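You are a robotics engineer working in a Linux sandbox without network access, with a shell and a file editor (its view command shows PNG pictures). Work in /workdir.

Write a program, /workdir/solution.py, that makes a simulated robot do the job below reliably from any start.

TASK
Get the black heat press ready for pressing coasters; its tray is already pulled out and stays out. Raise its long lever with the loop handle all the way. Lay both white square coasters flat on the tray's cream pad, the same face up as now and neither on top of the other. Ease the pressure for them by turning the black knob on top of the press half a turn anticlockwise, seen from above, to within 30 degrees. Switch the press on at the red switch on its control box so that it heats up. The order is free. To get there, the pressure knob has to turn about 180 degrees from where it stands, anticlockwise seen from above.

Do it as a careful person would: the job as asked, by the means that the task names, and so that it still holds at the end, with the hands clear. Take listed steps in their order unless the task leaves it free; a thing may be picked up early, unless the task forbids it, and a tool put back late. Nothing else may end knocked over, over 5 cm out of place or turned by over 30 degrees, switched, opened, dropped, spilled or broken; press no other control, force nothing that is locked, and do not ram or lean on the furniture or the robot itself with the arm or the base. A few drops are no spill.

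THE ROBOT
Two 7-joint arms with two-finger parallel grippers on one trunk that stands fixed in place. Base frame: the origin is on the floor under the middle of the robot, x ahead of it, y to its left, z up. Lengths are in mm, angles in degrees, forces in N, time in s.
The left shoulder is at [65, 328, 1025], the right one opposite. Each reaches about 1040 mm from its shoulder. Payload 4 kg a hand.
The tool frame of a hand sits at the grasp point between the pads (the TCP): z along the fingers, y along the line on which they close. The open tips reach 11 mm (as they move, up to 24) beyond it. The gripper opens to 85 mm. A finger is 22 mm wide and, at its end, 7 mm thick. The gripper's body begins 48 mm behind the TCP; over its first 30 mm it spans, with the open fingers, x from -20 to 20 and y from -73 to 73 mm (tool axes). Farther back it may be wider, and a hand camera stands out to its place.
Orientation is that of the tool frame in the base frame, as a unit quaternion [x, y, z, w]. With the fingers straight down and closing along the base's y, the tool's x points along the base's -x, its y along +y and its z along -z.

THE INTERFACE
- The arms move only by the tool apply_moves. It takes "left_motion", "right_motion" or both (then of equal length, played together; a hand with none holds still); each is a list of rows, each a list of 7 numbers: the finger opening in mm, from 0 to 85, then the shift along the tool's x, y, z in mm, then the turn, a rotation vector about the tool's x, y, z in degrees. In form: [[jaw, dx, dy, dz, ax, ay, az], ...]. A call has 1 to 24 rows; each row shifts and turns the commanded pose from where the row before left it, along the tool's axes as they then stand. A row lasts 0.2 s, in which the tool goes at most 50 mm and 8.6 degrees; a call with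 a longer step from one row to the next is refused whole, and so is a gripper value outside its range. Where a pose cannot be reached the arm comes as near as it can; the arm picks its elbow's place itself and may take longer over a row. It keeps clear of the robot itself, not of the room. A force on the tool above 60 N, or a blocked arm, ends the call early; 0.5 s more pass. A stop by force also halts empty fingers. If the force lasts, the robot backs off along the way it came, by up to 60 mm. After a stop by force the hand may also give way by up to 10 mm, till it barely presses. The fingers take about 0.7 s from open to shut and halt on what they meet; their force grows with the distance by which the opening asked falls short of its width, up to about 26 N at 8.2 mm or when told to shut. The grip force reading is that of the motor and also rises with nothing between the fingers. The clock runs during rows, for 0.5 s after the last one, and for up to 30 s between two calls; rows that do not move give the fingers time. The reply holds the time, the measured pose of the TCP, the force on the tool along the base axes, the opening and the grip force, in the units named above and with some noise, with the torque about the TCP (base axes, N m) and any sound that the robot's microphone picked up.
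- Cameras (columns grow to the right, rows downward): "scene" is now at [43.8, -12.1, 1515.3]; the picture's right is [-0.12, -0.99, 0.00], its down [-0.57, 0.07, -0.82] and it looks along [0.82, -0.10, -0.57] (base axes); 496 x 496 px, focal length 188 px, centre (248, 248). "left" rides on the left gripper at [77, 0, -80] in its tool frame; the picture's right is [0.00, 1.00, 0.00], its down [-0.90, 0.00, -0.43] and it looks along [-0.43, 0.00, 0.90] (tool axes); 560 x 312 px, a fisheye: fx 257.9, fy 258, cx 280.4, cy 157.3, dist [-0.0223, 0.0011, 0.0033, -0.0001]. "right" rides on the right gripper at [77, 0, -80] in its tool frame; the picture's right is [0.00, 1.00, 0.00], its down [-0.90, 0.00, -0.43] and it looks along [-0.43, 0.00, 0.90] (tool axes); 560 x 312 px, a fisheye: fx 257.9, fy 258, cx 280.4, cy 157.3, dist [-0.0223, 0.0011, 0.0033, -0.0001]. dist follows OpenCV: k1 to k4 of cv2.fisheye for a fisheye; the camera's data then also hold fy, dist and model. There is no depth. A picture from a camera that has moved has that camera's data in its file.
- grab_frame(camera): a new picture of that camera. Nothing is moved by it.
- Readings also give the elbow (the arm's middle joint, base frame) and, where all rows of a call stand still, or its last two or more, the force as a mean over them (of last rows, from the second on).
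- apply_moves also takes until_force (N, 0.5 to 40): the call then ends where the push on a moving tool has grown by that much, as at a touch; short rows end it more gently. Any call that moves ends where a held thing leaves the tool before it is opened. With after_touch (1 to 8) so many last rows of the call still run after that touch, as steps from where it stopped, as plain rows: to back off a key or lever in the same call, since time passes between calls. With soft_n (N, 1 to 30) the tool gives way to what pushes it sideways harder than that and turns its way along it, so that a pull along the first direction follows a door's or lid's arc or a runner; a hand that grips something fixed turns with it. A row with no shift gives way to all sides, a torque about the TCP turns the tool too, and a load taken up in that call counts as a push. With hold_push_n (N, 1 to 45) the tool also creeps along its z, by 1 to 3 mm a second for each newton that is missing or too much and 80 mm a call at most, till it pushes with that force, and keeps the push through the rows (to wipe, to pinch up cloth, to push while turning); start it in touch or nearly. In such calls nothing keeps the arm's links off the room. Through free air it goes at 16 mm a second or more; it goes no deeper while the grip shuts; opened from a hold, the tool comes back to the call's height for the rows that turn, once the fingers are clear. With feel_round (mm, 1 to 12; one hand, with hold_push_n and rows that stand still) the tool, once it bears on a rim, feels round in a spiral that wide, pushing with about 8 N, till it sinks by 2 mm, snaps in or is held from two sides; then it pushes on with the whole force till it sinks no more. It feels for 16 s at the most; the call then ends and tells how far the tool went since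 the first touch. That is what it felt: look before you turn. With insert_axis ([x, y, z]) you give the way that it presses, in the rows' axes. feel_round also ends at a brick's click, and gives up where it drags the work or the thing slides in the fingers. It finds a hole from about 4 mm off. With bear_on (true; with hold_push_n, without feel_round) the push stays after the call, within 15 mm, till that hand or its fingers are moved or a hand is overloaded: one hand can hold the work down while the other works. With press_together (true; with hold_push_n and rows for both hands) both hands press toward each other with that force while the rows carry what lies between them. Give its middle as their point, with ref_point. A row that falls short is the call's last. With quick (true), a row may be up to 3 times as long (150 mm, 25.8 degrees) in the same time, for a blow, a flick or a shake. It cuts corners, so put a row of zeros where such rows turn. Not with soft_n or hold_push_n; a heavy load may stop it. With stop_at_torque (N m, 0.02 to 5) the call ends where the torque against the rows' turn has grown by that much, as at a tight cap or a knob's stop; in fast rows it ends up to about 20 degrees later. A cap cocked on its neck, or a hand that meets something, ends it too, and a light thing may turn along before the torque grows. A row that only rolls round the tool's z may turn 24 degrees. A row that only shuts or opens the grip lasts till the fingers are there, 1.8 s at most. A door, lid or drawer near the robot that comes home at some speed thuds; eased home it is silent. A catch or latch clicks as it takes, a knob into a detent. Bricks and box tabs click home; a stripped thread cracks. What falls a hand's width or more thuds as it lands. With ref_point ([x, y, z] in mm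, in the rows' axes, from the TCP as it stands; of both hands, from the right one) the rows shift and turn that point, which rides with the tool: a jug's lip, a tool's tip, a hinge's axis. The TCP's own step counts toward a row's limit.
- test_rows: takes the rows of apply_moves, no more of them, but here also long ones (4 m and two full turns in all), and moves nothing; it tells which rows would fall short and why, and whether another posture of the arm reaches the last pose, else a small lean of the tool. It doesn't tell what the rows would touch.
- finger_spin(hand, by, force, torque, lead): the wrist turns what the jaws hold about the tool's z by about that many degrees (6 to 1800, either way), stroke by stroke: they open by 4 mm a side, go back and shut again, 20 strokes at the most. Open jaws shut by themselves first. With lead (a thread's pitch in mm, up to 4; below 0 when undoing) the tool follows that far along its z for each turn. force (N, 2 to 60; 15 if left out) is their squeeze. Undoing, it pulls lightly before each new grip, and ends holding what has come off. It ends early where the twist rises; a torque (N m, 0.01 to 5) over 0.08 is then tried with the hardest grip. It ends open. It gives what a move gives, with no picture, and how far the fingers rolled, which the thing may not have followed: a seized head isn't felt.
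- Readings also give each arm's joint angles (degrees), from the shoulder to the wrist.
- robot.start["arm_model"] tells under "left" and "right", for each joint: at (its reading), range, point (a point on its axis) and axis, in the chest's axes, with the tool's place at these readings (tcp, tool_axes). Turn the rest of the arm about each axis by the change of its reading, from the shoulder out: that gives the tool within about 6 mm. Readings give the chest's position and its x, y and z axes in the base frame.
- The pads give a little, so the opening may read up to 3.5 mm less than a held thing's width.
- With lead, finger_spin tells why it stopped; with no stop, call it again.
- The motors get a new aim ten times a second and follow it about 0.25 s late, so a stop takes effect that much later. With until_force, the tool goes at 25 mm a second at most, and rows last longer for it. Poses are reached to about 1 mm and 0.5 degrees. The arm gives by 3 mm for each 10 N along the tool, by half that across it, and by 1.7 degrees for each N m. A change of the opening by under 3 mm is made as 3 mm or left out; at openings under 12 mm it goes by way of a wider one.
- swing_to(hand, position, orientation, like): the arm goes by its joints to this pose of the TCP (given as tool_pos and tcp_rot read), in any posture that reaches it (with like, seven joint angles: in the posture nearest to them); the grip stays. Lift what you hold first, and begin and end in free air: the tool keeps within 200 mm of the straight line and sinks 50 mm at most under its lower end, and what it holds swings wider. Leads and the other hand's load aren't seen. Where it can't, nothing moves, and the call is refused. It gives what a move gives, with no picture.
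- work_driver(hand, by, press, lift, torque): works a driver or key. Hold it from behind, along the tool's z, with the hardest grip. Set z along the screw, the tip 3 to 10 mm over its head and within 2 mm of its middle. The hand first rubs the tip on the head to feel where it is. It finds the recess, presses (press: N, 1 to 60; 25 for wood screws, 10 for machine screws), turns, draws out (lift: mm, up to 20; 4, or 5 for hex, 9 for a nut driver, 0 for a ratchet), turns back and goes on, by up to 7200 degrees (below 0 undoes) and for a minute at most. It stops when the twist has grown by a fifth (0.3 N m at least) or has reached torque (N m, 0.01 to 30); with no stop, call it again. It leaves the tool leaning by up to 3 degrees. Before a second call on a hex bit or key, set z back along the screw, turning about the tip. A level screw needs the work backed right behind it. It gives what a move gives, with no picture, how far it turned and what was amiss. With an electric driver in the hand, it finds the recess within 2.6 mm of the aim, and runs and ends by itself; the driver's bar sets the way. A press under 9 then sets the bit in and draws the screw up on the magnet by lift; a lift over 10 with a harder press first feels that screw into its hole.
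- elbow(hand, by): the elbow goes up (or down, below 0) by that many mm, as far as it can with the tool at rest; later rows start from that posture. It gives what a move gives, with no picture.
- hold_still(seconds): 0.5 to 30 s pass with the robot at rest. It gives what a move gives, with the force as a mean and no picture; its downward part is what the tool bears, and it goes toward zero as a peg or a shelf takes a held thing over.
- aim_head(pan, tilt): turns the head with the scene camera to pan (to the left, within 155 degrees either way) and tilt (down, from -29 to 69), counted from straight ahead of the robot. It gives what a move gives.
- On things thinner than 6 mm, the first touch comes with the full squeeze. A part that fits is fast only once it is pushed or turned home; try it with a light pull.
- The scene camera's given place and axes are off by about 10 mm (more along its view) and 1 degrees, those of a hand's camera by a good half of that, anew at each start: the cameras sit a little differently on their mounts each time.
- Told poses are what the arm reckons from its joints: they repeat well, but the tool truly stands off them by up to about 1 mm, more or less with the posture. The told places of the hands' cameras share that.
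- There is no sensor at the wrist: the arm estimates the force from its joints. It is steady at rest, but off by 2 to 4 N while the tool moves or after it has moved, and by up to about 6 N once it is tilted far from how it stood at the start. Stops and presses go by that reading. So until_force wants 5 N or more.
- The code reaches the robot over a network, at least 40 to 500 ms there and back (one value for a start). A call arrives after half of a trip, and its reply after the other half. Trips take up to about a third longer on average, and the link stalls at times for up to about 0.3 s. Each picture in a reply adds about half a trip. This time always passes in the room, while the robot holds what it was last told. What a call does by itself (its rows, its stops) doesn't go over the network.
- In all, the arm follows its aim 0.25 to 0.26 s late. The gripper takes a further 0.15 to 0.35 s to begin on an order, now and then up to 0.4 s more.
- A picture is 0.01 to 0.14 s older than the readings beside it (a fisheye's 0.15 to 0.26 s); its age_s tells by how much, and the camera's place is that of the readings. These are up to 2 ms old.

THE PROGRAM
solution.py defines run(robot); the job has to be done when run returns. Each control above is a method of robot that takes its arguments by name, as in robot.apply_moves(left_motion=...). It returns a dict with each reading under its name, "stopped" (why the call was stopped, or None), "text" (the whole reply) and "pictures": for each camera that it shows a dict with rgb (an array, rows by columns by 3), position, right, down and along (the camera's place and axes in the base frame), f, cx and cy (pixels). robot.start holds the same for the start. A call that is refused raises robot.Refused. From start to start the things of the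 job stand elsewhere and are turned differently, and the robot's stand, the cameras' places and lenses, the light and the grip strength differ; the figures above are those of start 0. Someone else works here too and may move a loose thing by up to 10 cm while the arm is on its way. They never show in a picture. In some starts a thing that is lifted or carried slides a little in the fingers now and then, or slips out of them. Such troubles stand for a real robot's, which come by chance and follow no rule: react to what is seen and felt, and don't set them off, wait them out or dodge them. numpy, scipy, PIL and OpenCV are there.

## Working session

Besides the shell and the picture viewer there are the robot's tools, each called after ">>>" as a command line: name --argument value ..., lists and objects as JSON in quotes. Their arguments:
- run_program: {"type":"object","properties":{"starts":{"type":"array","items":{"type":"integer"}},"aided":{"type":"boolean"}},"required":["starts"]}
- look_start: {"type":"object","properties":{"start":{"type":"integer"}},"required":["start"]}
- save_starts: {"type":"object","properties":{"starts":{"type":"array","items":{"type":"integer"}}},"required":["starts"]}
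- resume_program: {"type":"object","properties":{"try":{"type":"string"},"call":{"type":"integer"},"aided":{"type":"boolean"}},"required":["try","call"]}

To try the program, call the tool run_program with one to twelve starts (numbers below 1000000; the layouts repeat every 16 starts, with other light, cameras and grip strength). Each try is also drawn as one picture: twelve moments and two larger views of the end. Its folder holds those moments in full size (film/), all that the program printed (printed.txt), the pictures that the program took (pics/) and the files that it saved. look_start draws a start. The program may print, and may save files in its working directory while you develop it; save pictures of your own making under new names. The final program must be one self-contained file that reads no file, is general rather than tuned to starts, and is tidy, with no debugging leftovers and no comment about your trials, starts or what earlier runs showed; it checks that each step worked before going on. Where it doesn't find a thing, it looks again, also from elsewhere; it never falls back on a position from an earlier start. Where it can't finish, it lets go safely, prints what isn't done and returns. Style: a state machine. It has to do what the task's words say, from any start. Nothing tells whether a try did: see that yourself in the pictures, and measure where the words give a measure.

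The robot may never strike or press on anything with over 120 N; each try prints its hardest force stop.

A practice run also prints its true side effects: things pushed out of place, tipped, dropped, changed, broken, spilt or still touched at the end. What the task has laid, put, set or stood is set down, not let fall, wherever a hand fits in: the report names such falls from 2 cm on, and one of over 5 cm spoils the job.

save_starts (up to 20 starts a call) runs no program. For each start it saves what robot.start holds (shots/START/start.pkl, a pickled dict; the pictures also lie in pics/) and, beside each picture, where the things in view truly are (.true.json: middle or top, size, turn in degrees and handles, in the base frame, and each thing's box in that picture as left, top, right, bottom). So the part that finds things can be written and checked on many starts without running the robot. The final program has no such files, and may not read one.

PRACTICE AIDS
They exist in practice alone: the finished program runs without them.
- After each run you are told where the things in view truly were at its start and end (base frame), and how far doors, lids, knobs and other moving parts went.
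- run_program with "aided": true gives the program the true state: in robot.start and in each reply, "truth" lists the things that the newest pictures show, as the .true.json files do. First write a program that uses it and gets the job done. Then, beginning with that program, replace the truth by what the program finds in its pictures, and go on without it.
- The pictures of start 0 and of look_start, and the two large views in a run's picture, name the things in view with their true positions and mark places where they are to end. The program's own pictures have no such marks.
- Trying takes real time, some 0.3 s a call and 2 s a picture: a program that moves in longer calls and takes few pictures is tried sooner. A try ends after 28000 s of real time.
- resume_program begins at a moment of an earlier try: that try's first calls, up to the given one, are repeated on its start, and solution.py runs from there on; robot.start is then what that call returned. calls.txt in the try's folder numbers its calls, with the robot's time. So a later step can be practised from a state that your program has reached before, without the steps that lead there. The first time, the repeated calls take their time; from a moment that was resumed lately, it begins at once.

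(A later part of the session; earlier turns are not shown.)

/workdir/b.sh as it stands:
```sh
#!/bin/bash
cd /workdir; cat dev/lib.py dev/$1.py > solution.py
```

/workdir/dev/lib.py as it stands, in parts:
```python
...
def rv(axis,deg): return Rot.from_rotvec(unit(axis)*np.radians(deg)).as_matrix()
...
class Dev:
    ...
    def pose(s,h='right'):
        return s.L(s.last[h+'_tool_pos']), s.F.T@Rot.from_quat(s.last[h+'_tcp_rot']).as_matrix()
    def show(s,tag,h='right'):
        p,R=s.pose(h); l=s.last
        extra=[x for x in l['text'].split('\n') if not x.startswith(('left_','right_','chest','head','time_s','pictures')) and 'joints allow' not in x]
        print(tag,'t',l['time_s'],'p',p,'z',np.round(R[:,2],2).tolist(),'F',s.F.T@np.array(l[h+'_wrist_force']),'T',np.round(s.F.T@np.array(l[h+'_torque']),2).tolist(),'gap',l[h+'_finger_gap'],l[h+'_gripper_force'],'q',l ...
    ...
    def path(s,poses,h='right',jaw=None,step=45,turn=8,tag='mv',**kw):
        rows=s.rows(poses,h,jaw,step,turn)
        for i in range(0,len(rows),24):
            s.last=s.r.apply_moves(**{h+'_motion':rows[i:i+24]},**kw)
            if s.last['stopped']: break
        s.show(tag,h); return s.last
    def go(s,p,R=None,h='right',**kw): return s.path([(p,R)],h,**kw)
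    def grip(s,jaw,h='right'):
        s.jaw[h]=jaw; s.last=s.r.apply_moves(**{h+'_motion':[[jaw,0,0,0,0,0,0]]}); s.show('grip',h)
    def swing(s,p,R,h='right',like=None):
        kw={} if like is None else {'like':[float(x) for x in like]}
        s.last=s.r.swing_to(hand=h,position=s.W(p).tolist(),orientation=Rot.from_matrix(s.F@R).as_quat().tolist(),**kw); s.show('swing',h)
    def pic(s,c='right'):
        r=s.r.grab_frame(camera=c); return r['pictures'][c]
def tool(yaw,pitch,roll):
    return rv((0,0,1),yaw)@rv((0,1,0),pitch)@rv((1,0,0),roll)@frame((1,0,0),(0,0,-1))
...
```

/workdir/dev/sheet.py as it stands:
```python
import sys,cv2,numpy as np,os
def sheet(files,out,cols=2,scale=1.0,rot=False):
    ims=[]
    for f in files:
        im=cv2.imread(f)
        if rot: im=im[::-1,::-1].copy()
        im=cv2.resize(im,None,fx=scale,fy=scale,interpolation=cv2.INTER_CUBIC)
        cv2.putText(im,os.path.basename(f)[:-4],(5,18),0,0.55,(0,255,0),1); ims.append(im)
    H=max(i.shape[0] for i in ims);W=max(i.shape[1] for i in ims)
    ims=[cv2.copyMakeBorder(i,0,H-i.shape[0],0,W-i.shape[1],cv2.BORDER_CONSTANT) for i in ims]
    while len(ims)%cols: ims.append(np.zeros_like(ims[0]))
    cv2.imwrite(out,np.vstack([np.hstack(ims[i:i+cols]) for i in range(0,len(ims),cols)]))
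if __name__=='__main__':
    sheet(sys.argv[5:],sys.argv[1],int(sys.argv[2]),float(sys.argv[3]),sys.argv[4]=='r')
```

>>> run_program --starts '[0]'

```text
start 0: the program ran to its end; ended at 60 s after 38 calls; force stops 0; side effects: none; picture: runs/006_start0/film.png
truly, at the start (base frame, mm): heat press lever middle [704.0, 98.0, 1115.0], turned to -0.0 degrees (shut 0.0, open 75.0); blank coaster middle [509.0, 78.0, 722.0], turned -45.0 degrees; heat press pad top [549.0, -278.0, 812.0], turned -45.0 degrees; blank coaster middle [624.0, 28.0, 722.0], turned -41.0 degrees; pressure knob middle [969.0, -170.0, 1145.0], turned to -0.0 degrees (shut -270.0, open 270.0); red power switch middle [839.0, -292.0, 937.0], turned to -0.0 degrees (shut 0.0, open 22.0); pearl vinyl roll middle [545.0, 401.0, 1018.0], turned -45.0 degrees; roll end cap middle [413.0, 269.0, 908.0], turned -45.0 degrees; opal vinyl roll middle [582.0, 365.0, 1021.0], turned -45.0 degrees; pale vinyl roll middle [541.0, 398.0, 965.0], turned -45.0 degrees; roll end cap middle [451.0, 233.0, 909.0], turned -45.0 degrees; bronze vinyl roll middle [577.0, 361.0, 965.0], turned -45.0 degrees; glitter gold vinyl roll middle [529.0, 385.0, 908.0], turned -45.0 degrees; satin black vinyl roll middle [634.0, 302.0, 1027.0], turned -45.0 degrees; roll end cap middle [555.0, 140.0, 1027.0], turned -45.0 degrees; glitter purple vinyl roll middle [567.0, 350.0, 909.0], turned -45.0 degrees
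truly, at the end (base frame, mm): heat press lever middle [797.0, 4.0, 1258.0], turned to 75.0 degrees (shut 0.0, open 75.0); blank coaster middle [509.0, 78.0, 722.0], turned -45.0 degrees; heat press pad top [549.0, -278.0, 812.0], turned -45.0 degrees; blank coaster middle [624.0, 28.0, 722.0], turned -41.0 degrees; pressure knob middle [969.0, -170.0, 1145.0], turned to -21.9 degrees (shut -270.0, open 270.0); red power switch middle [839.0, -292.0, 937.0], turned to -0.0 degrees (shut 0.0, open 22.0); heat press swing arm middle [907.0, -107.0, 1054.0], turned to -0.0 degrees (shut 0.0, open 46.0); pearl vinyl roll middle [545.0, 401.0, 1018.0], turned -45.0 degrees; roll end cap middle [413.0, 269.0, 908.0], turned -45.0 degrees; opal vinyl roll middle [582.0, 365.0, 1021.0], turned -45.0 degrees; pale vinyl roll middle [541.0, 398.0, 965.0], turned -45.0 degrees; toggle link middle [806.0, -4.0, 1080.0], turned to 132.8 degrees (shut -3.0, open 140.0); roll end cap middle [451.0, 233.0, 909.0], turned -45.0 degrees; bronze vinyl roll middle [577.0, 361.0, 965.0], turned -45.0 degrees; heat press middle [877.0, -79.0, 914.0], turned -45.0 degrees; glitter gold vinyl roll middle [529.0, 385.0, 908.0], turned -45.0 degrees
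truly, parts that move: heat press lever turns from 0 (shut) to 75 (open) degrees: -0 at the start, -0 to 75 on the way, 75 at the end; pressure knob turns from -270 (shut) to 270 (open) degrees: -0 at the start, -21.9 to 1 on the way, -21.9 at the end; red power switch turns from 0 (shut) to 22 (open) degrees: -0 at the start, -0 to -0 on the way, -0 at the end; toggle link turns from -3 (shut) to 140 (open) degrees: -0 at the start, -0 to 132.8 on the way, 132.8 at the end; heat press swing arm turns from 0 (shut) to 46 (open) degrees: -0 at the start, -0 to -0 on the way, -0 at the end; lifting collar slides from -4 (shut) to 4 (open) mm: 0 at the start, 0 to 0 on the way, 0 at the end; heat press mode key slides from 0 (shut) to 2 (open) mm: -0 at the start, -0 to -0 on the way, -0 at the end; heat press minus key slides from 0 (shut) to 2 (open) mm: -0 at the start, -0 to -0 on the way, -0 at the end
sked; the commanded pose now lies on the row's line, as far along as the tool got"]
hold t 38.9 p [ 321.4   31.7 1304.6] z [1.0, -0.0, -0.0] F [ 1.9  2.9 -2.8] T [-0.19, -0.45, 0.14] gap 29.1 1.8 q [-28.0, 58.5, -95.0, 80.8, 113.3, 15.1, -48.1] el [-290.2  -36.5 1249.9] stop None []
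grip t 40.6 p [ 321.5   29.2 1302.5] z [1.0, -0.0, -0.0] F [-0.3 -0.6 -2.6] T [-0.24, -0.57, 0.23] gap 55.2 0.1 q [-28.1, 59.0, -95.2, 80.8, 113.7, 15.1, -48.6] el [-290.3  -37.9 1247. ] stop None []
mv t 41.9 p [ 201.5   30.3 1302.4] z [1.0, -0.0, 0.0] F [ 0.8  0.8 -1.6] T [-0.04, -0.42, -0.05] gap 55.2 0.2 q [-46.8, 59.2, -106.4, 98.7, 115.5, 17.4, -53.4] el [-405.8  -51.5 1246. ] stop None []
swing t 45.9 p [ 307.2 -149.5 1193.2] z [0.69, -0.68, -0.26] F [ 0.6  0.1 -0.7] T [-0.3, -0.09, 0.12] gap 55.2 0.0 q [-14.6, 63.1, -90.4, 71.7, 132.9, 63.5, -72.5] el [-204.1  -19.  1221. ] stop None []
grip t 47.4 p [ 307.  -149.7 1194.4] z [0.68, -0.68, -0.26] F [-0.6 -0.6 -0.1] T [-0.11, -0.24, 0.19] gap 85.2 0.1 q [-14.6, 63.0, -90.4, 71.6, 132.8, 63.4, -72.4] el [-204.   -18.9 1222.1] stop None []
mv t 49.0 p [ 340.1 -184.1 1180. ] z [0.68, -0.68, -0.26] F [ 0.8  0.6 -1.7] T [-0.33, -0.01, 0.04] gap 85.2 0.0 q [-10.7, 66.4, -88.7, 61.2, 133.5, 57.9, -67.2] el [-176.3  -15.  1199.2] stop None []
mv t 50.9 p [ 372.  -214.1 1151.5] z [0.68, -0.68, -0.26] F [-0.4 -0.6 -0.6] T [-0.13, 0.08, 0.33] gap 85.2 0.0 q [-6.9, 70.1, -86.2, 51.3, 134.0, 51.5, -64.5] el [-148.1   -7.8 1174.1] stop None []
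grip t 53.2 p [ 372.2 -213.5 1151.7] z [0.68, -0.68, -0.26] F [-0.4  1.6 -1.9] T [-0.24, -0.1, 0.2] gap 68.0 25.0 q [-6.8, 70.0, -86.2, 51.3, 134.0, 51.6, -64.6] el [-148.1   -7.8 1174.1] stop None []
kn10 t 54.7 p [ 372.2 -214.7 1152. ] z [0.79, -0.55, -0.27] F [ 2.9  1.1 -1.9] T [-0.41, 0.24, -0.09] gap 66.8 22.9 q [-12.4, 71.2, -90.5, 53.1, 126.0, 42.2, -52.0] el [-178.5  -32.9 1166. ] stop None []
kn20 t 55.8 p [ 370.3 -214.5 1152.3] z [0.88, -0.41, -0.25] F [ 5.8  0.5 -0.5] T [-0.39, -0.14, -0.25] gap 66.0 20.9 q [-16.9, 72.4, -92.2, 52.4, 110.8, 32.2, -34.0] el [-203.7  -49.9 1158. ] stop None []
kn30 t 57.7 p [ 368.9 -215.4 1152.5] z [0.93, -0.25, -0.26] F [-2.1  0.8  0.6] T [-0.37, -0.04, 0.25] gap 65.6 24.9 q [-17.8, 75.7, -99.9, 45.0, 84.9, 32.1, 1.7] el [-207.4  -59.2 1135. ] stop None []
grip t 59.4 p [ 369.6 -215.9 1150.9] z [0.94, -0.24, -0.26] F [ 0.7 -0.1 -1.3] T [-0.25, -0.35, 0.0] gap 85.2 0.0 q [-17.9, 76.0, -100.0, 45.1, 84.9, 31.6, 1.6] el [-207.9  -60.  1133.1] stop None []
```

```bash
cd /workdir; head -19 runs/006_start0/printed.txt; python3 dev/sheet.py dev/a.png 3 1 n $(ls runs/006_start0/pics/*.png | tail -n +4 | grep right)
```

```text
start t 0.0 p [-164.7   82.8 1129.1] z [0.0, 0.0, -1.0] F [0. 0. 0.] T [0.0, 0.0, 0.0] gap 85.2 0.1 q [116.9, -42.0, 60.0, 92.7, 37.4, 107.4, 128.2] el [-461.2   39.3 1341. ] stop None []
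swing t 8.1 p [  -0.1  100.4 1129.7] z [0.26, -0.05, -0.97] F [-0.1  1.1  0.1] T [-0.25, 0.1, 0.07] gap 85.2 0.0 q [-40.6, 39.9, -104.8, 84.8, 45.5, 89.5, 137.9] el [-375.6   40.6 1351.2] stop None []
swing t 17.5 p [ 230.4  205.3 1125.1] z [1.0, -0.0, -0.0] F [-0.1 -0.6 -0.7] T [-0.19, -0.42, 0.0] gap 85.2 0.0 q [-22.2, 59.7, -82.6, 126.3, 174.4, 56.5, -32.6] el [-252.6  -28.4 1242.2] stop None []
mv t 19.3 p [ 251.5  204.6 1118.5] z [1.0, 0.0, 0.0] F [-0.1 -0.4 -0.9] T [-0.39, -0.33, 0.12] gap 55.2 0.1 q [-20.2, 62.7, -82.1, 123.0, 175.4, 55.1, -31.0] el [-236.4  -33.3 1223.9] stop None []
mv t 21.4 p [ 322.1  205.7 1119.5] z [1.0, -0.0, -0.0] F [ 0.4 -0.8 -1.9] T [-0.14, -0.45, 0.19] gap 55.2 0.2 q [-12.7, 64.4, -79.1, 110.4, 174.7, 49.8, -29.1] el [-190.   -15.8 1212. ] stop None []
grip t 23.2 p [ 322.2  204.8 1119.4] z [1.0, -0.0, -0.0] F [ 0.8  0.4 -2. ] T [-0.1, -0.48, 0.0] gap 28.1 0.1 q [-12.8, 64.5, -79.1, 110.4, 174.7, 49.7, -29.1] el [-190.5  -16.7 1211.8] stop None []
lev10 t 24.8 p [ 322.   198.9 1155. ] z [1.0, 0.0, 0.0] F [ 1.5  2.4 -4.8] T [-0.19, -0.43, -0.39] gap 28.8 2.0 q [-14.8, 63.5, -84.4, 108.4, 169.1, 46.4, -33.4] el [-203.4  -20.9 1217.9] stop None []
lev20 t 26.3 p [ 321.8  187.2 1185.9] z [1.0, 0.0, -0.0] F [ 2.   3.4 -7.5] T [-0.41, -0.16, -0.2] gap 29.6 3.4 q [-16.9, 62.4, -89.0, 105.5, 161.8, 42.3, -37.1] el [-218.7  -23.9 1225.8] stop None []
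lev30 t 27.8 p [ 321.6  167.6 1220.5] z [1.0, -0.0, 0.0] F [ 1.3  2.9 -6.6] T [-0.41, -0.17, -0.09] gap 29.6 3.0 q [-19.1, 61.7, -93.1, 101.9, 155.7, 38.6, -40.1] el [-232.9  -28.4 1229.9] stop None []
lev40 t 29.3 p [ 322.   145.4 1246.2] z [1.0, 0.01, -0.0] F [-1.2  3.4 -7.6] T [-0.36, -0.32, 0.05] gap 29.6 2.9 q [-21.5, 61.3, -96.1, 97.7, 148.1, 33.3, -42.4] el [-247.1  -32.5 1233.1] stop None []
lev50 t 30.8 p [ 322.2  117.7 1269.6] z [1.0, -0.0, 0.0] F [ 2.2  4.3 -4. ] T [-0.19, 0.01, -0.09] gap 29.1 2.5 q [-23.3, 61.3, -98.3, 93.6, 141.6, 29.9, -44.5] el [-258.3  -37.  1232. ] stop None []
lev60 t 32.4 p [ 322.    86.7 1287.4] z [1.0, -0.01, -0.0] F [ 1.   4.2 -5.1] T [-0.31, -0.1, -0.02] gap 29.1 2.9 q [-25.3, 59.7, -97.9, 88.7, 132.5, 24.4, -46.7] el [-272.3  -35.8 1241.8] stop None []
lev70 t 33.9 p [ 322.4   52.6 1300.4] z [1.0, 0.0, -0.0] F [ 1.   4.7 -3.4] T [-0.19, -0.15, -0.14] gap 29.1 3.0 q [-27.2, 58.7, -96.0, 83.5, 121.1, 17.6, -46.1] el [-285.1  -35.5 1248.9] stop None []
end t 37.2 p [ 321.7   31.7 1304.5] z [1.0, 0.01, 0.0] F [-0.4  3.7 -2.3] T [-0.22, -0.31, -0.11] gap 28.8 1.5 q [-28.3, 57.7, -93.3, 80.3, 110.1, 12.5, -45.8] el [-292.4  -32.9 1255. ] stop stopped in row 11 (right hand): the force on the tool changed by as much as was asked; the commanded pose now lies on the row's line, as far along as the tool got ['heard: thud', "stopped in row 11 (right hand): the force on the tool changed by as much as was asked; the commanded pose now lies on the row's line, as far along as the tool got"]
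hold t 38.9 p [ 321.4   31.7 1304.6] z [1.0, -0.0, -0.0] F [ 1.9  2.9 -2.8] T [-0.19, -0.45, 0.14] gap 29.1 1.8 q [-28.0, 58.5, -95.0, 80.8, 113.3, 15.1, -48.1] el [-290.2  -36.5 1249.9] stop None []
grip t 40.6 p [ 321.5   29.2 1302.5] z [1.0, -0.0, -0.0] F [-0.3 -0.6 -2.6] T [-0.24, -0.57, 0.23] gap 55.2 0.1 q [-28.1, 59.0, -95.2, 80.8, 113.7, 15.1, -48.6] el [-290.3  -37.9 1247. ] stop None []
mv t 41.9 p [ 201.5   30.3 1302.4] z [1.0, -0.0, 0.0] F [ 0.8  0.8 -1.6] T [-0.04, -0.42, -0.05] gap 55.2 0.2 q [-46.8, 59.2, -106.4, 98.7, 115.5, 17.4, -53.4] el [-405.8  -51.5 1246. ] stop None []
swing t 45.9 p [ 307.2 -149.5 1193.2] z [0.69, -0.68, -0.26] F [ 0.6  0.1 -0.7] T [-0.3, -0.09, 0.12] gap 55.2 0.0 q [-14.6, 63.1, -90.4, 71.7, 132.9, 63.5, -72.5] el [-204.1  -19.  1221. ] stop None []
grip t 47.4 p [ 307.  -149.7 1194.4] z [0.68, -0.68, -0.26] F [-0.6 -0.6 -0.1] T [-0.11, -0.24, 0.19] gap 85.2 0.1 q [-14.6, 63.0, -90.4, 71.6, 132.8, 63.4, -72.4] el [-204.   -18.9 1222.1] stop None []
```

View /workdir/dev/a.png

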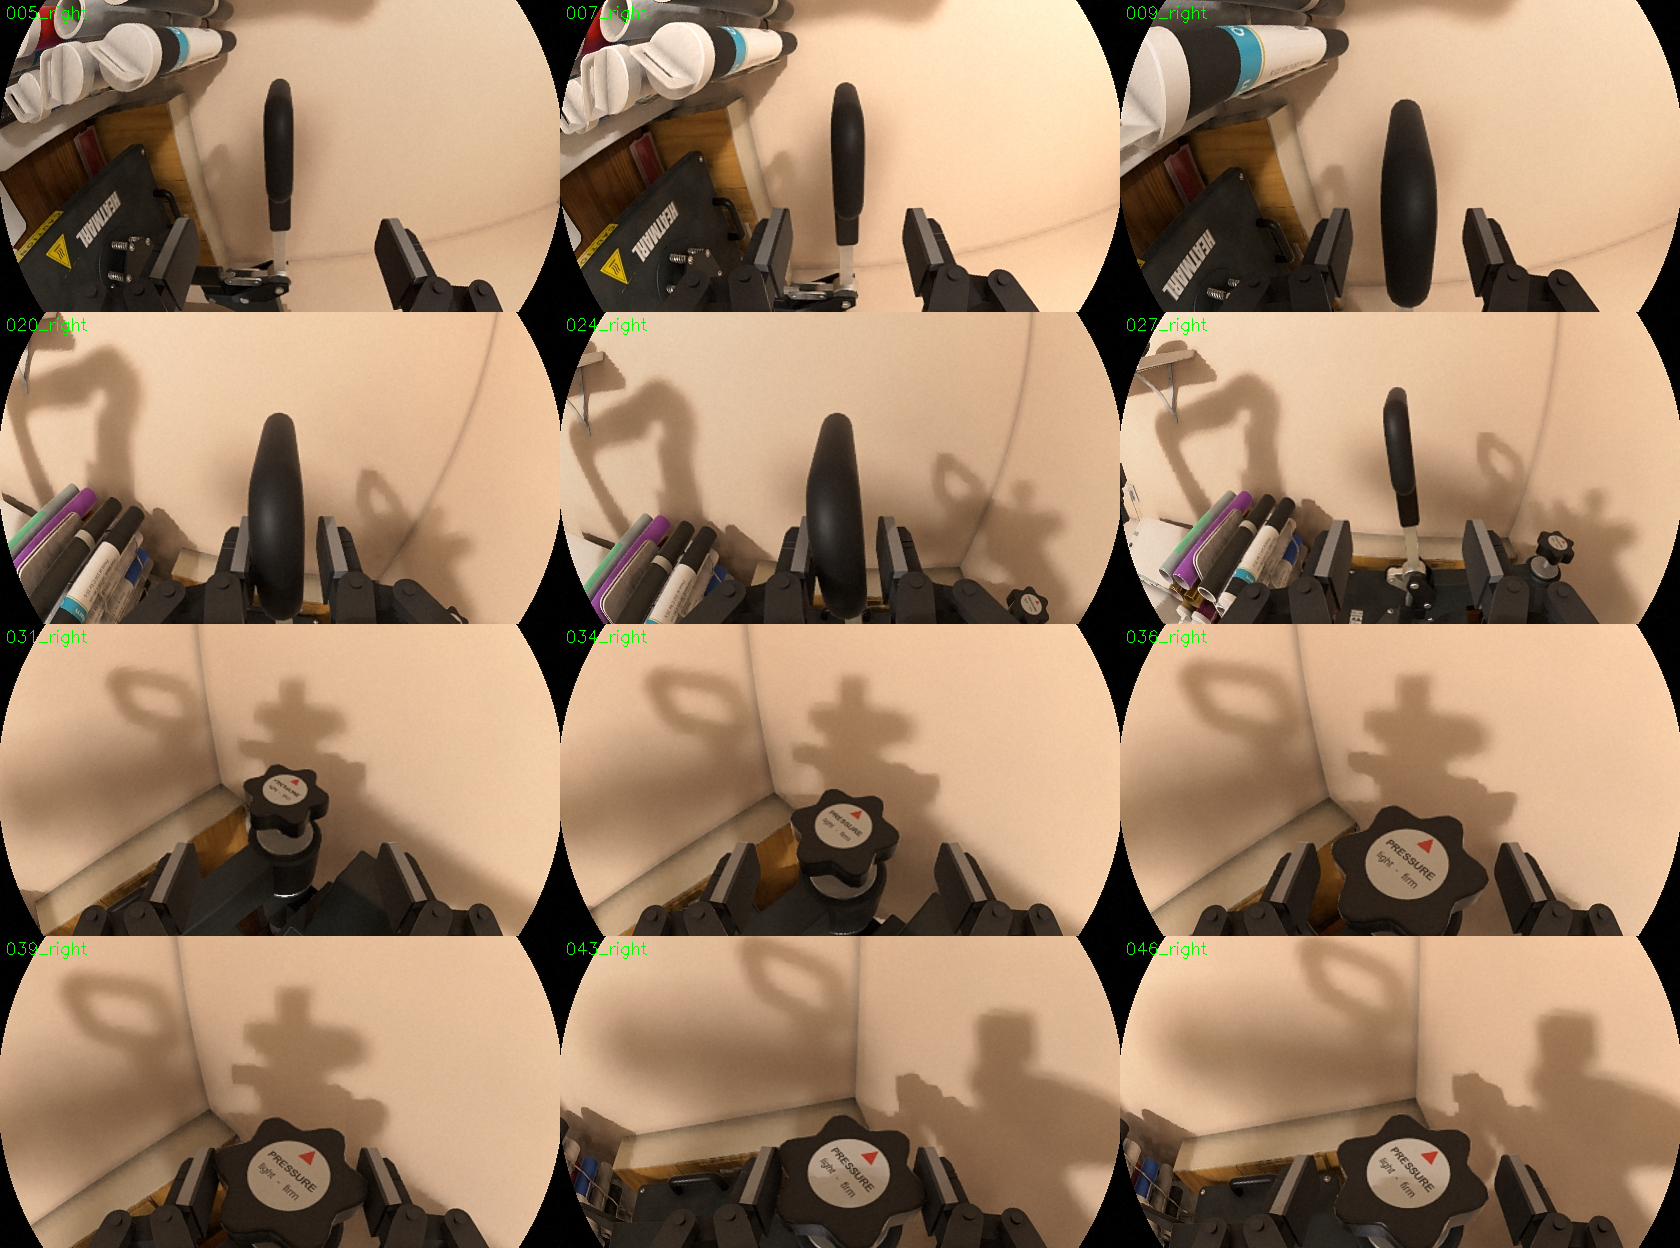

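```bash
cd /workdir; sed -n 18,26p runs/006_start0/calls.txt; cat > dev/e4.py <<'E'
def run(robot):
    d=Dev(robot); d.show('start')
    d.grip(0)
    d.swing((100,230,950),tool(-10,70,0),like=[-10,70,-75,100,100,65,120])
    d.pic()
    R=tool(-10,70,0); tip=R@np.array([11,0,24.5])
    c=np.array([221,282,725.])
    d.go(c+U*8+Z*80-tip,R); d.pic()
    d.go(c+U*8+Z*15-tip,R); d.pic()
    d.go(c+U*8-Z*8-tip,R,step=3,until_force=7,tag='touch'); d.last=robot.hold_still(seconds=.5); d.show('hold'); d.pic()
    p,_=d.pose()
    rows=d.rows([(p+np.array([-51,-15,0]),R)],step=6)
    d.last=robot.apply_moves(right_motion=rows); d.show('drag'); d.pic()
    p,_=d.pose(); d.go(p+Z*60,R); d.pic()
    d.go((60,265,880),tool(-10,55,45),jaw=60); d.pic()
    R=tool(-5,30,90)
    d.go((80,270,790),R); d.pic(); d.pic('scene')
E
./b.sh e4
```

```text
18 38.9 s hold_still
19 39.2 s grab_frame
20 40.6 s apply_moves
21 41.9 s apply_moves
22 42.1 s grab_frame
23 42.5 s grab_frame
24 45.9 s swing_to
25 47.4 s apply_moves
26 47.6 s grab_frame
```

>>> resume_program --try "runs/006_start0" --call 22

```text
start 0: the program ran to its end; ended at 71 s after 19 calls; force stops 0; side effects: none; picture: runs/007_start0/film.png
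truly, at the start (base frame, mm): heat press lever middle [704.0, 98.0, 1115.0], turned to -0.0 degrees (shut 0.0, open 75.0); blank coaster middle [509.0, 78.0, 722.0], turned -45.0 degrees; heat press pad top [549.0, -278.0, 812.0], turned -45.0 degrees; blank coaster middle [624.0, 28.0, 722.0], turned -41.0 degrees; pressure knob middle [969.0, -170.0, 1145.0], turned to -0.0 degrees (shut -270.0, open 270.0); red power switch middle [839.0, -292.0, 937.0], turned to -0.0 degrees (shut 0.0, open 22.0); pearl vinyl roll middle [545.0, 401.0, 1018.0], turned -45.0 degrees; roll end cap middle [413.0, 269.0, 908.0], turned -45.0 degrees; opal vinyl roll middle [582.0, 365.0, 1021.0], turned -45.0 degrees; pale vinyl roll middle [541.0, 398.0, 965.0], turned -45.0 degrees; roll end cap middle [451.0, 233.0, 909.0], turned -45.0 degrees; bronze vinyl roll middle [577.0, 361.0, 965.0], turned -45.0 degrees; glitter gold vinyl roll middle [529.0, 385.0, 908.0], turned -45.0 degrees; satin black vinyl roll middle [634.0, 302.0, 1027.0], turned -45.0 degrees; roll end cap middle [555.0, 140.0, 1027.0], turned -45.0 degrees; glitter purple vinyl roll middle [567.0, 350.0, 909.0], turned -45.0 degrees
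truly, at the end (base frame, mm): heat press lever middle [797.0, 4.0, 1257.0], turned to 75.0 degrees (shut 0.0, open 75.0); blank coaster middle [503.0, 69.0, 722.0], turned -45.0 degrees; heat press pad top [549.0, -278.0, 812.0], turned -45.0 degrees; blank coaster middle [624.0, 28.0, 722.0], turned -41.0 degrees; pressure knob middle [969.0, -170.0, 1145.0], turned to 0.3 degrees (shut -270.0, open 270.0); red power switch middle [839.0, -292.0, 937.0], turned to -0.0 degrees (shut 0.0, open 22.0); pearl vinyl roll middle [545.0, 401.0, 1018.0], turned -45.0 degrees; roll end cap middle [413.0, 269.0, 908.0], turned -45.0 degrees; roll end cap middle [509.0, 168.0, 857.0], turned -45.0 degrees; opal vinyl roll middle [582.0, 365.0, 1021.0], turned -45.0 degrees; roll end cap middle [553.0, 134.0, 911.0], turned -45.0 degrees; pale vinyl roll middle [541.0, 398.0, 965.0], turned -45.0 degrees; roll end cap middle [507.0, 174.0, 917.0], turned -45.0 degrees; roll end cap middle [451.0, 233.0, 909.0], turned -45.0 degrees; bronze vinyl roll middle [577.0, 361.0, 965.0], turned -45.0 degrees; roll end cap middle [546.0, 136.0, 973.0], turned -45.0 degrees
truly, parts that move: heat press lever turns from 0 (shut) to 75 (open) degrees: -0 at the start, -0 to 75 on the way, 75 at the end; pressure knob turns from -270 (shut) to 270 (open) degrees: -0 at the start, -0 to 0.3 on the way, 0.3 at the end; red power switch turns from 0 (shut) to 22 (open) degrees: -0 at the start, -0 to -0 on the way, -0 at the end; toggle link turns from -3 (shut) to 140 (open) degrees: -0 at the start, -0 to 132.8 on the way, 132.8 at the end
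5.2, 17.2, -53.2] el [-406.8  -50.6 1246.2] stop None ['taken']
grip t 44.0 p [ 201.3   29.5 1302. ] z [1.0, -0.0, -0.0] F [ 0.5 -0.4 -1. ] T [-0.12, -0.28, -0.01] gap 0.0 20.6 q [-46.8, 59.0, -106.2, 98.6, 115.0, 17.1, -53.1] el [-406.7  -50.7 1246.9] stop None []
swing t 53.5 p [ 99.9 230.1 950.4] z [0.34, -0.06, -0.94] F [ 1.1  0.2 -0.9] T [-0.18, 0.03, 0.2] gap 0.0 19.9 q [-13.1, 52.8, -91.3, 106.4, 71.3, 70.4, 119.2] el [-216.9   20.5 1284. ] stop None []
mv t 55.7 p [229.9 281.7 830.3] z [0.33, -0.06, -0.94] F [ 1.1  0.4 -1.8] T [-0.4, 0.05, 0.13] gap 0.0 20.1 q [8.7, 67.3, -74.5, 89.6, 84.8, 66.1, 116.6] el [ -78.1   71.9 1193. ] stop None []
mv t 57.3 p [232.1 281.9 767.3] z [0.34, -0.06, -0.94] F [ 0.6 -0.5 -1.8] T [-0.09, 0.09, 0.17] gap 0.0 20.1 q [9.7, 72.5, -70.0, 91.1, 91.4, 61.7, 111.8] el [ -62.4   70.4 1156.8] stop None []
touch t 60.0 p [231.3 280.9 751.3] z [0.34, -0.06, -0.94] F [ 0.7 -0.7  0.8] T [-0.04, 0.24, 0.25] gap 0.0 20.2 q [9.9, 73.5, -68.3, 91.7, 93.2, 60.2, 110.7] el [ -59.6   70.4 1149.9] stop stopped in row 8 (right hand): the force on the tool changed by as much as was asked; the commanded pose now lies on the row's line, as far along as the tool got ["stopped in row 8 (right hand): the force on the tool changed by as much as was asked; the commanded pose now lies on the row's line, as far along as the tool got"]
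hold t 61.2 p [231.  281.2 751.4] z [0.34, -0.06, -0.94] F [ 1.3 -0.8  0.3] T [-0.06, 0.1, 0.27] gap 0.0 20.4 q [9.9, 73.5, -68.3, 91.8, 93.2, 60.2, 110.5] el [ -59.6   70.4 1149.9] stop None []
drag t 64.1 p [179.9 265.8 751.5] z [0.34, -0.06, -0.94] F [-0.5 -0.5 -1.2] T [-0.12, -0.16, 0.05] gap 0.0 20.1 q [4.6, 71.3, -68.4, 102.5, 96.5, 59.1, 104.2] el [ -86.3   44.8 1165. ] stop None []
mv t 65.7 p [180.2 265.9 811. ] z [0.33, -0.05, -0.94] F [-1.4 -1.3 -0.6] T [-0.08, -0.33, 0.22] gap 0.0 20.6 q [3.1, 66.0, -73.4, 100.8, 87.8, 62.2, 110.1] el [-104.8   46.2 1201. ] stop None []
mv t 68.2 p [ 59.5 265.  880.9] z [0.57, -0.1, -0.82] F [ 1.8  0.2 -1.6] T [-0.32, 0.15, -0.01] gap 60.8 0.2 q [-9.3, 54.7, -84.8, 135.0, 106.0, 64.4, 33.0] el [-193.9   25.6 1273. ] stop None []
mv t 70.2 p [ 71.  268.1 836.4] z [0.72, -0.05, -0.69] F [ 1.1  0.9 -1. ] T [-0.37, -0.11, 0.08] gap 60.8 0.2 q [-7.5, 81.3, -86.4, 145.0, 133.9, 88.2, 9.8] el [-138.1  -27.6 1093.9] stop None ['right hand out of reach, approached as far as the arm can: row 4 (row 4: joint 4 at its end (1 is at the shoulder); short by 8.0 mm and 4.0 degrees)']
```

```bash
cd /workdir; cat runs/007_start0/calls.txt | tail -22; python3 dev/sheet.py dev/a.png 3 1 r $(ls runs/007_start0/pics/*.png | grep right)
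```

```text
20 40.6 s apply_moves
21 41.9 s apply_moves
22 42.1 s grab_frame
23 44.0 s apply_moves
24 53.5 s swing_to
25 53.8 s grab_frame
26 55.7 s apply_moves
27 55.9 s grab_frame
28 57.3 s apply_moves
29 57.5 s grab_frame
30 60.0 s apply_moves
31 61.2 s hold_still
32 61.5 s grab_frame
33 64.1 s apply_moves
34 64.3 s grab_frame
35 65.7 s apply_moves
36 66.0 s grab_frame
37 68.2 s apply_moves
38 68.4 s grab_frame
39 70.2 s apply_moves
40 70.5 s grab_frame
41 70.8 s grab_frame
```

View /workdir/dev/a.png

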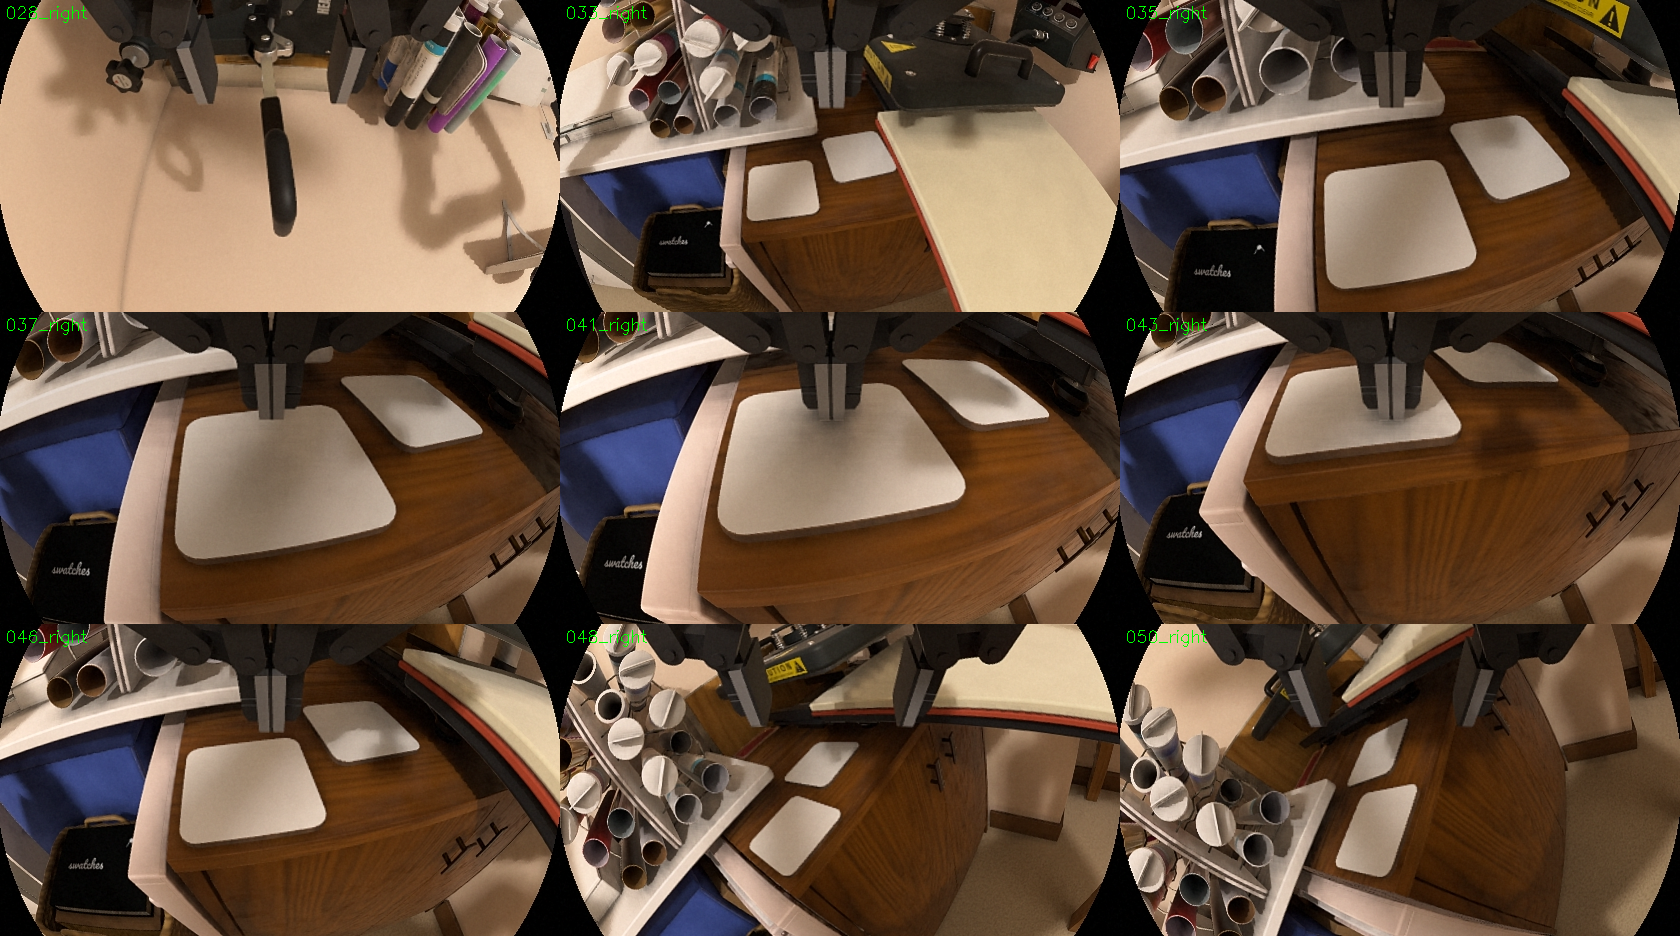

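```bash
cd /workdir; cat > dev/e4.py <<'E'
def run(robot):
    d=Dev(robot); d.show('start'); d.jaw['right']=0
    p,R=d.pose()
    d.last=robot.apply_moves(right_motion=[[0,0,0,0,0,0,0]]*3,hold_push_n=7); d.show('press')
    p,_=d.pose()
    rows=d.rows([(p+np.array([-51,-15,0]),R)],step=4)
    d.last=robot.apply_moves(right_motion=rows,hold_push_n=7); d.show('drag'); d.pic()
    p,_=d.pose(); d.go(p+Z*60,R); d.pic()
    d.go((170,240,850),tool(-5,90,90)); d.pic()
    d.go((120,265,800),tool(-5,55,90),jaw=60); d.pic()
    R=tool(-5,30,90)
    d.go((110,267,770),R); d.pic(); d.pic('scene')
E
./b.sh e4
```

```text
(no output)
```

>>> resume_program --try "runs/007_start0" --call 32

```text
start 0: the program ran to its end; ended at 77 s after 12 calls; force stops 0; side effects: none; picture: runs/008_start0/film.png
truly, at the start (base frame, mm): heat press lever middle [704.0, 98.0, 1115.0], turned to -0.0 degrees (shut 0.0, open 75.0); blank coaster middle [509.0, 78.0, 722.0], turned -45.0 degrees; heat press pad top [549.0, -278.0, 812.0], turned -45.0 degrees; blank coaster middle [624.0, 28.0, 722.0], turned -41.0 degrees; pressure knob middle [969.0, -170.0, 1145.0], turned to -0.0 degrees (shut -270.0, open 270.0); red power switch middle [839.0, -292.0, 937.0], turned to -0.0 degrees (shut 0.0, open 22.0); pearl vinyl roll middle [545.0, 401.0, 1018.0], turned -45.0 degrees; roll end cap middle [413.0, 269.0, 908.0], turned -45.0 degrees; opal vinyl roll middle [582.0, 365.0, 1021.0], turned -45.0 degrees; pale vinyl roll middle [541.0, 398.0, 965.0], turned -45.0 degrees; roll end cap middle [451.0, 233.0, 909.0], turned -45.0 degrees; bronze vinyl roll middle [577.0, 361.0, 965.0], turned -45.0 degrees; glitter gold vinyl roll middle [529.0, 385.0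, 908.0], turned -45.0 degrees; satin black vinyl roll middle [634.0, 302.0, 1027.0], turned -45.0 degrees; roll end cap middle [555.0, 140.0, 1027.0], turned -45.0 degrees; glitter purple vinyl roll middle [567.0, 350.0, 909.0], turned -45.0 degrees
truly, at the end (base frame, mm): heat press lever middle [797.0, 4.0, 1257.0], turned to 75.0 degrees (shut 0.0, open 75.0); blank coaster middle [489.0, 36.0, 722.0], turned -41.0 degrees; heat press pad top [549.0, -278.0, 812.0], turned -45.0 degrees; blank coaster middle [624.0, 28.0, 722.0], turned -41.0 degrees; pressure knob middle [969.0, -170.0, 1145.0], turned to 0.3 degrees (shut -270.0, open 270.0); pearl vinyl roll middle [545.0, 401.0, 1018.0], turned -45.0 degrees; roll end cap middle [509.0, 168.0, 857.0], turned -45.0 degrees; roll end cap middle [413.0, 269.0, 908.0], turned -45.0 degrees; roll end cap middle [553.0, 134.0, 911.0], turned -45.0 degrees; opal vinyl roll middle [582.0, 365.0, 1021.0], turned -45.0 degrees; pale vinyl roll middle [541.0, 398.0, 965.0], turned -45.0 degrees; roll end cap middle [507.0, 174.0, 917.0], turned -45.0 degrees; roll end cap middle [451.0, 233.0, 909.0], turned -45.0 degrees; bronze vinyl roll middle [577.0, 361.0, 965.0], turned -45.0 degrees; heat press tray middle [594.0, -234.0, 795.0], slid to 310.0 (shut 0.0, open 310.0); glitter gold vinyl roll middle [529.0, 385.0, 908.0], turned -45.0 degrees
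truly, parts that move: heat press lever turns from 0 (shut) to 75 (open) degrees: -0 at the start, -0 to 75 on the way, 75 at the end; pressure knob turns from -270 (shut) to 270 (open) degrees: -0 at the start, -0 to 0.3 on the way, 0.3 at the end; red power switch turns from 0 (shut) to 22 (open) degrees: -0 at the start, -0 to -0 on the way, -0 at the end; toggle link turns from -3 (shut) to 140 (open) degrees: 132.8 at the start, 132.8 to 132.8 on the way, 132.8 at the end; tray runners slides from -2 (shut) to 160 (open) mm: 155 at the start, 155 to 155 on the way, 155 at the end; heat press tray slides from 0 (shut) to 310 (open) mm: 310 at the start, 310 to 310 on the way, 310 at the end
start t 61.5 p [230.8 281.1 751.3] z [0.34, -0.06, -0.94] F [ 1.8 -1.2  0.2] T [0.01, 0.23, 0.34] gap 0.0 20.2 q [10.0, 73.4, -68.3, 91.8, 93.2, 60.2, 110.4] el [ -59.7   70.2 1149.9] stop None ['taken']
press t 62.9 p [232.4 281.  751.2] z [0.34, -0.06, -0.94] F [-2.3  0.4  7.6] T [-0.28, 0.21, 0.13] gap 0.0 16.1 q [10.1, 73.5, -68.2, 91.5, 93.2, 60.1, 110.7] el [ -59.2   71.4 1150.1] stop None []
drag t 66.4 p [186.2 266.2 751.1] z [0.35, -0.06, -0.94] F [2.2 0.1 9.6] T [0.09, 0.08, 0.06] gap 0.0 16.0 q [5.2, 70.8, -67.3, 101.8, 96.5, 57.8, 104.3] el [ -84.2   48.5 1168.9] stop None []
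mv t 68.0 p [183.1 265.8 803.4] z [0.33, -0.07, -0.94] F [ 0.1 -0.2 -0.7] T [-0.07, 0.16, -0.13] gap 0.0 20.3 q [4.2, 65.9, -71.4, 100.5, 88.3, 61.1, 109.6] el [-100.4   51.7 1202.1] stop None []
mv t 71.3 p [171.1 239.9 850. ] z [-0.0, 0.0, -1.0] F [-0.6  0.6 -0.4] T [-0.25, -0.05, 0.03] gap 0.0 20.1 q [8.4, 62.6, -67.3, 76.1, 56.9, 77.4, 54.2] el [ -90.9   80.1 1223.9] stop None []
mv t 73.8 p [119.7 265.1 799.8] z [0.57, -0.05, -0.82] F [ 1.  -1.3 -1.7] T [0.01, -0.09, 0.3] gap 60.8 0.1 q [0.0, 57.8, -60.9, 127.7, 123.6, 49.5, -16.0] el [-139.6   52.4 1253.9] stop None []
mv t 75.8 p [109.9 267.3 769.9] z [0.86, -0.08, -0.5] F [ 2.  -1.  -1.1] T [-0.22, 0.01, 0.16] gap 60.8 0.1 q [1.8, 85.9, -50.5, 142.7, 174.9, 93.1, -33.0] el [ -81.8   16.6 1060.1] stop None []
```

```bash
cd /workdir; cat >> dev/lib.py <<'E'
def tipz(g): return np.interp(g,[0,20,40,60,85],[24.5,24,22,18.5,11])
E
cat > dev/e5.py <<'E'
def run(robot):
    d=Dev(robot); d.show('start'); d.jaw['right']=0
    p,R=d.pose()
    d.last=robot.apply_moves(right_motion=[[0,0,0,0,0,0,0]]*3,hold_push_n=7); d.show('press')
    p,_=d.pose()
    rows=d.rows([(p+np.array([-61,-15,0]),R)],step=4)
    d.last=robot.apply_moves(right_motion=rows,hold_push_n=7); d.show('drag')
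    p,_=d.pose(); d.go(p+Z*60,R); d.go(p+Z*60,R); d.pic()
    c=np.array([168,266,720.]); th=40; psi=-20; dep=28; g=60
    e=c+47.5*U
    R=rv(V,th)@tool(psi,0,90); n=rv(V,th)@Z
    def tcp(al,g,off=0):
        a=rv(V,al)@U
        near=e-95*a+V*47.5*np.tan(np.radians(-psi))
        return near+R[:,2]*(dep-tipz(g))+n*(g/2-off)
    p0=tcp(0,g,8)
    d.go(p0-U*35+Z*70,R,jaw=g); d.pic()
    d.go(p0-U*35,R,step=20); d.pic()
    d.go(p0,R,step=8); d.pic(); d.pic('scene')
    d.path([(tcp(al,g),R) for al in np.arange(0,21,4)],tag='tilt'); d.pic()
    d.go(tcp(24,30),R,jaw=30); d.pic()
    d.path([(tcp(al,30),R) for al in np.arange(24,33,4)],tag='tilt'); d.pic()
    d.grip(0); d.pic(); d.pic('scene')
    p,_=d.pose(); d.go(p+Z*130,R,step=25); d.pic(); d.pic('scene')
    e=np.array([35+47.5,-65,812.])
    th=45; R=rv(V,th)@tool(psi,0,90); n=rv(V,th)@Z
    p1=tcp(th,5)
    d.go(p1+Z*40,R,step=25); d.pic(); d.pic('scene')
    d.go(p1+Z*2,R,step=8); d.pic()
    d.grip(30); d.pic()
    d.path([(tcp(al,30),R) for al in np.arange(36,19,-4)],tag='lower'); d.pic()
    p,_=d.pose()
    d.go(p-R[:,2]*12-U*4,R,step=3); d.pic()
    d.go(p-R[:,2]*12-U*40-Z*5,R,step=3); d.pic()
    d.go(p-U*50+Z*100,R); d.pic(); d.pic('scene')
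E
./b.sh e5
```

```text
(no output)
```

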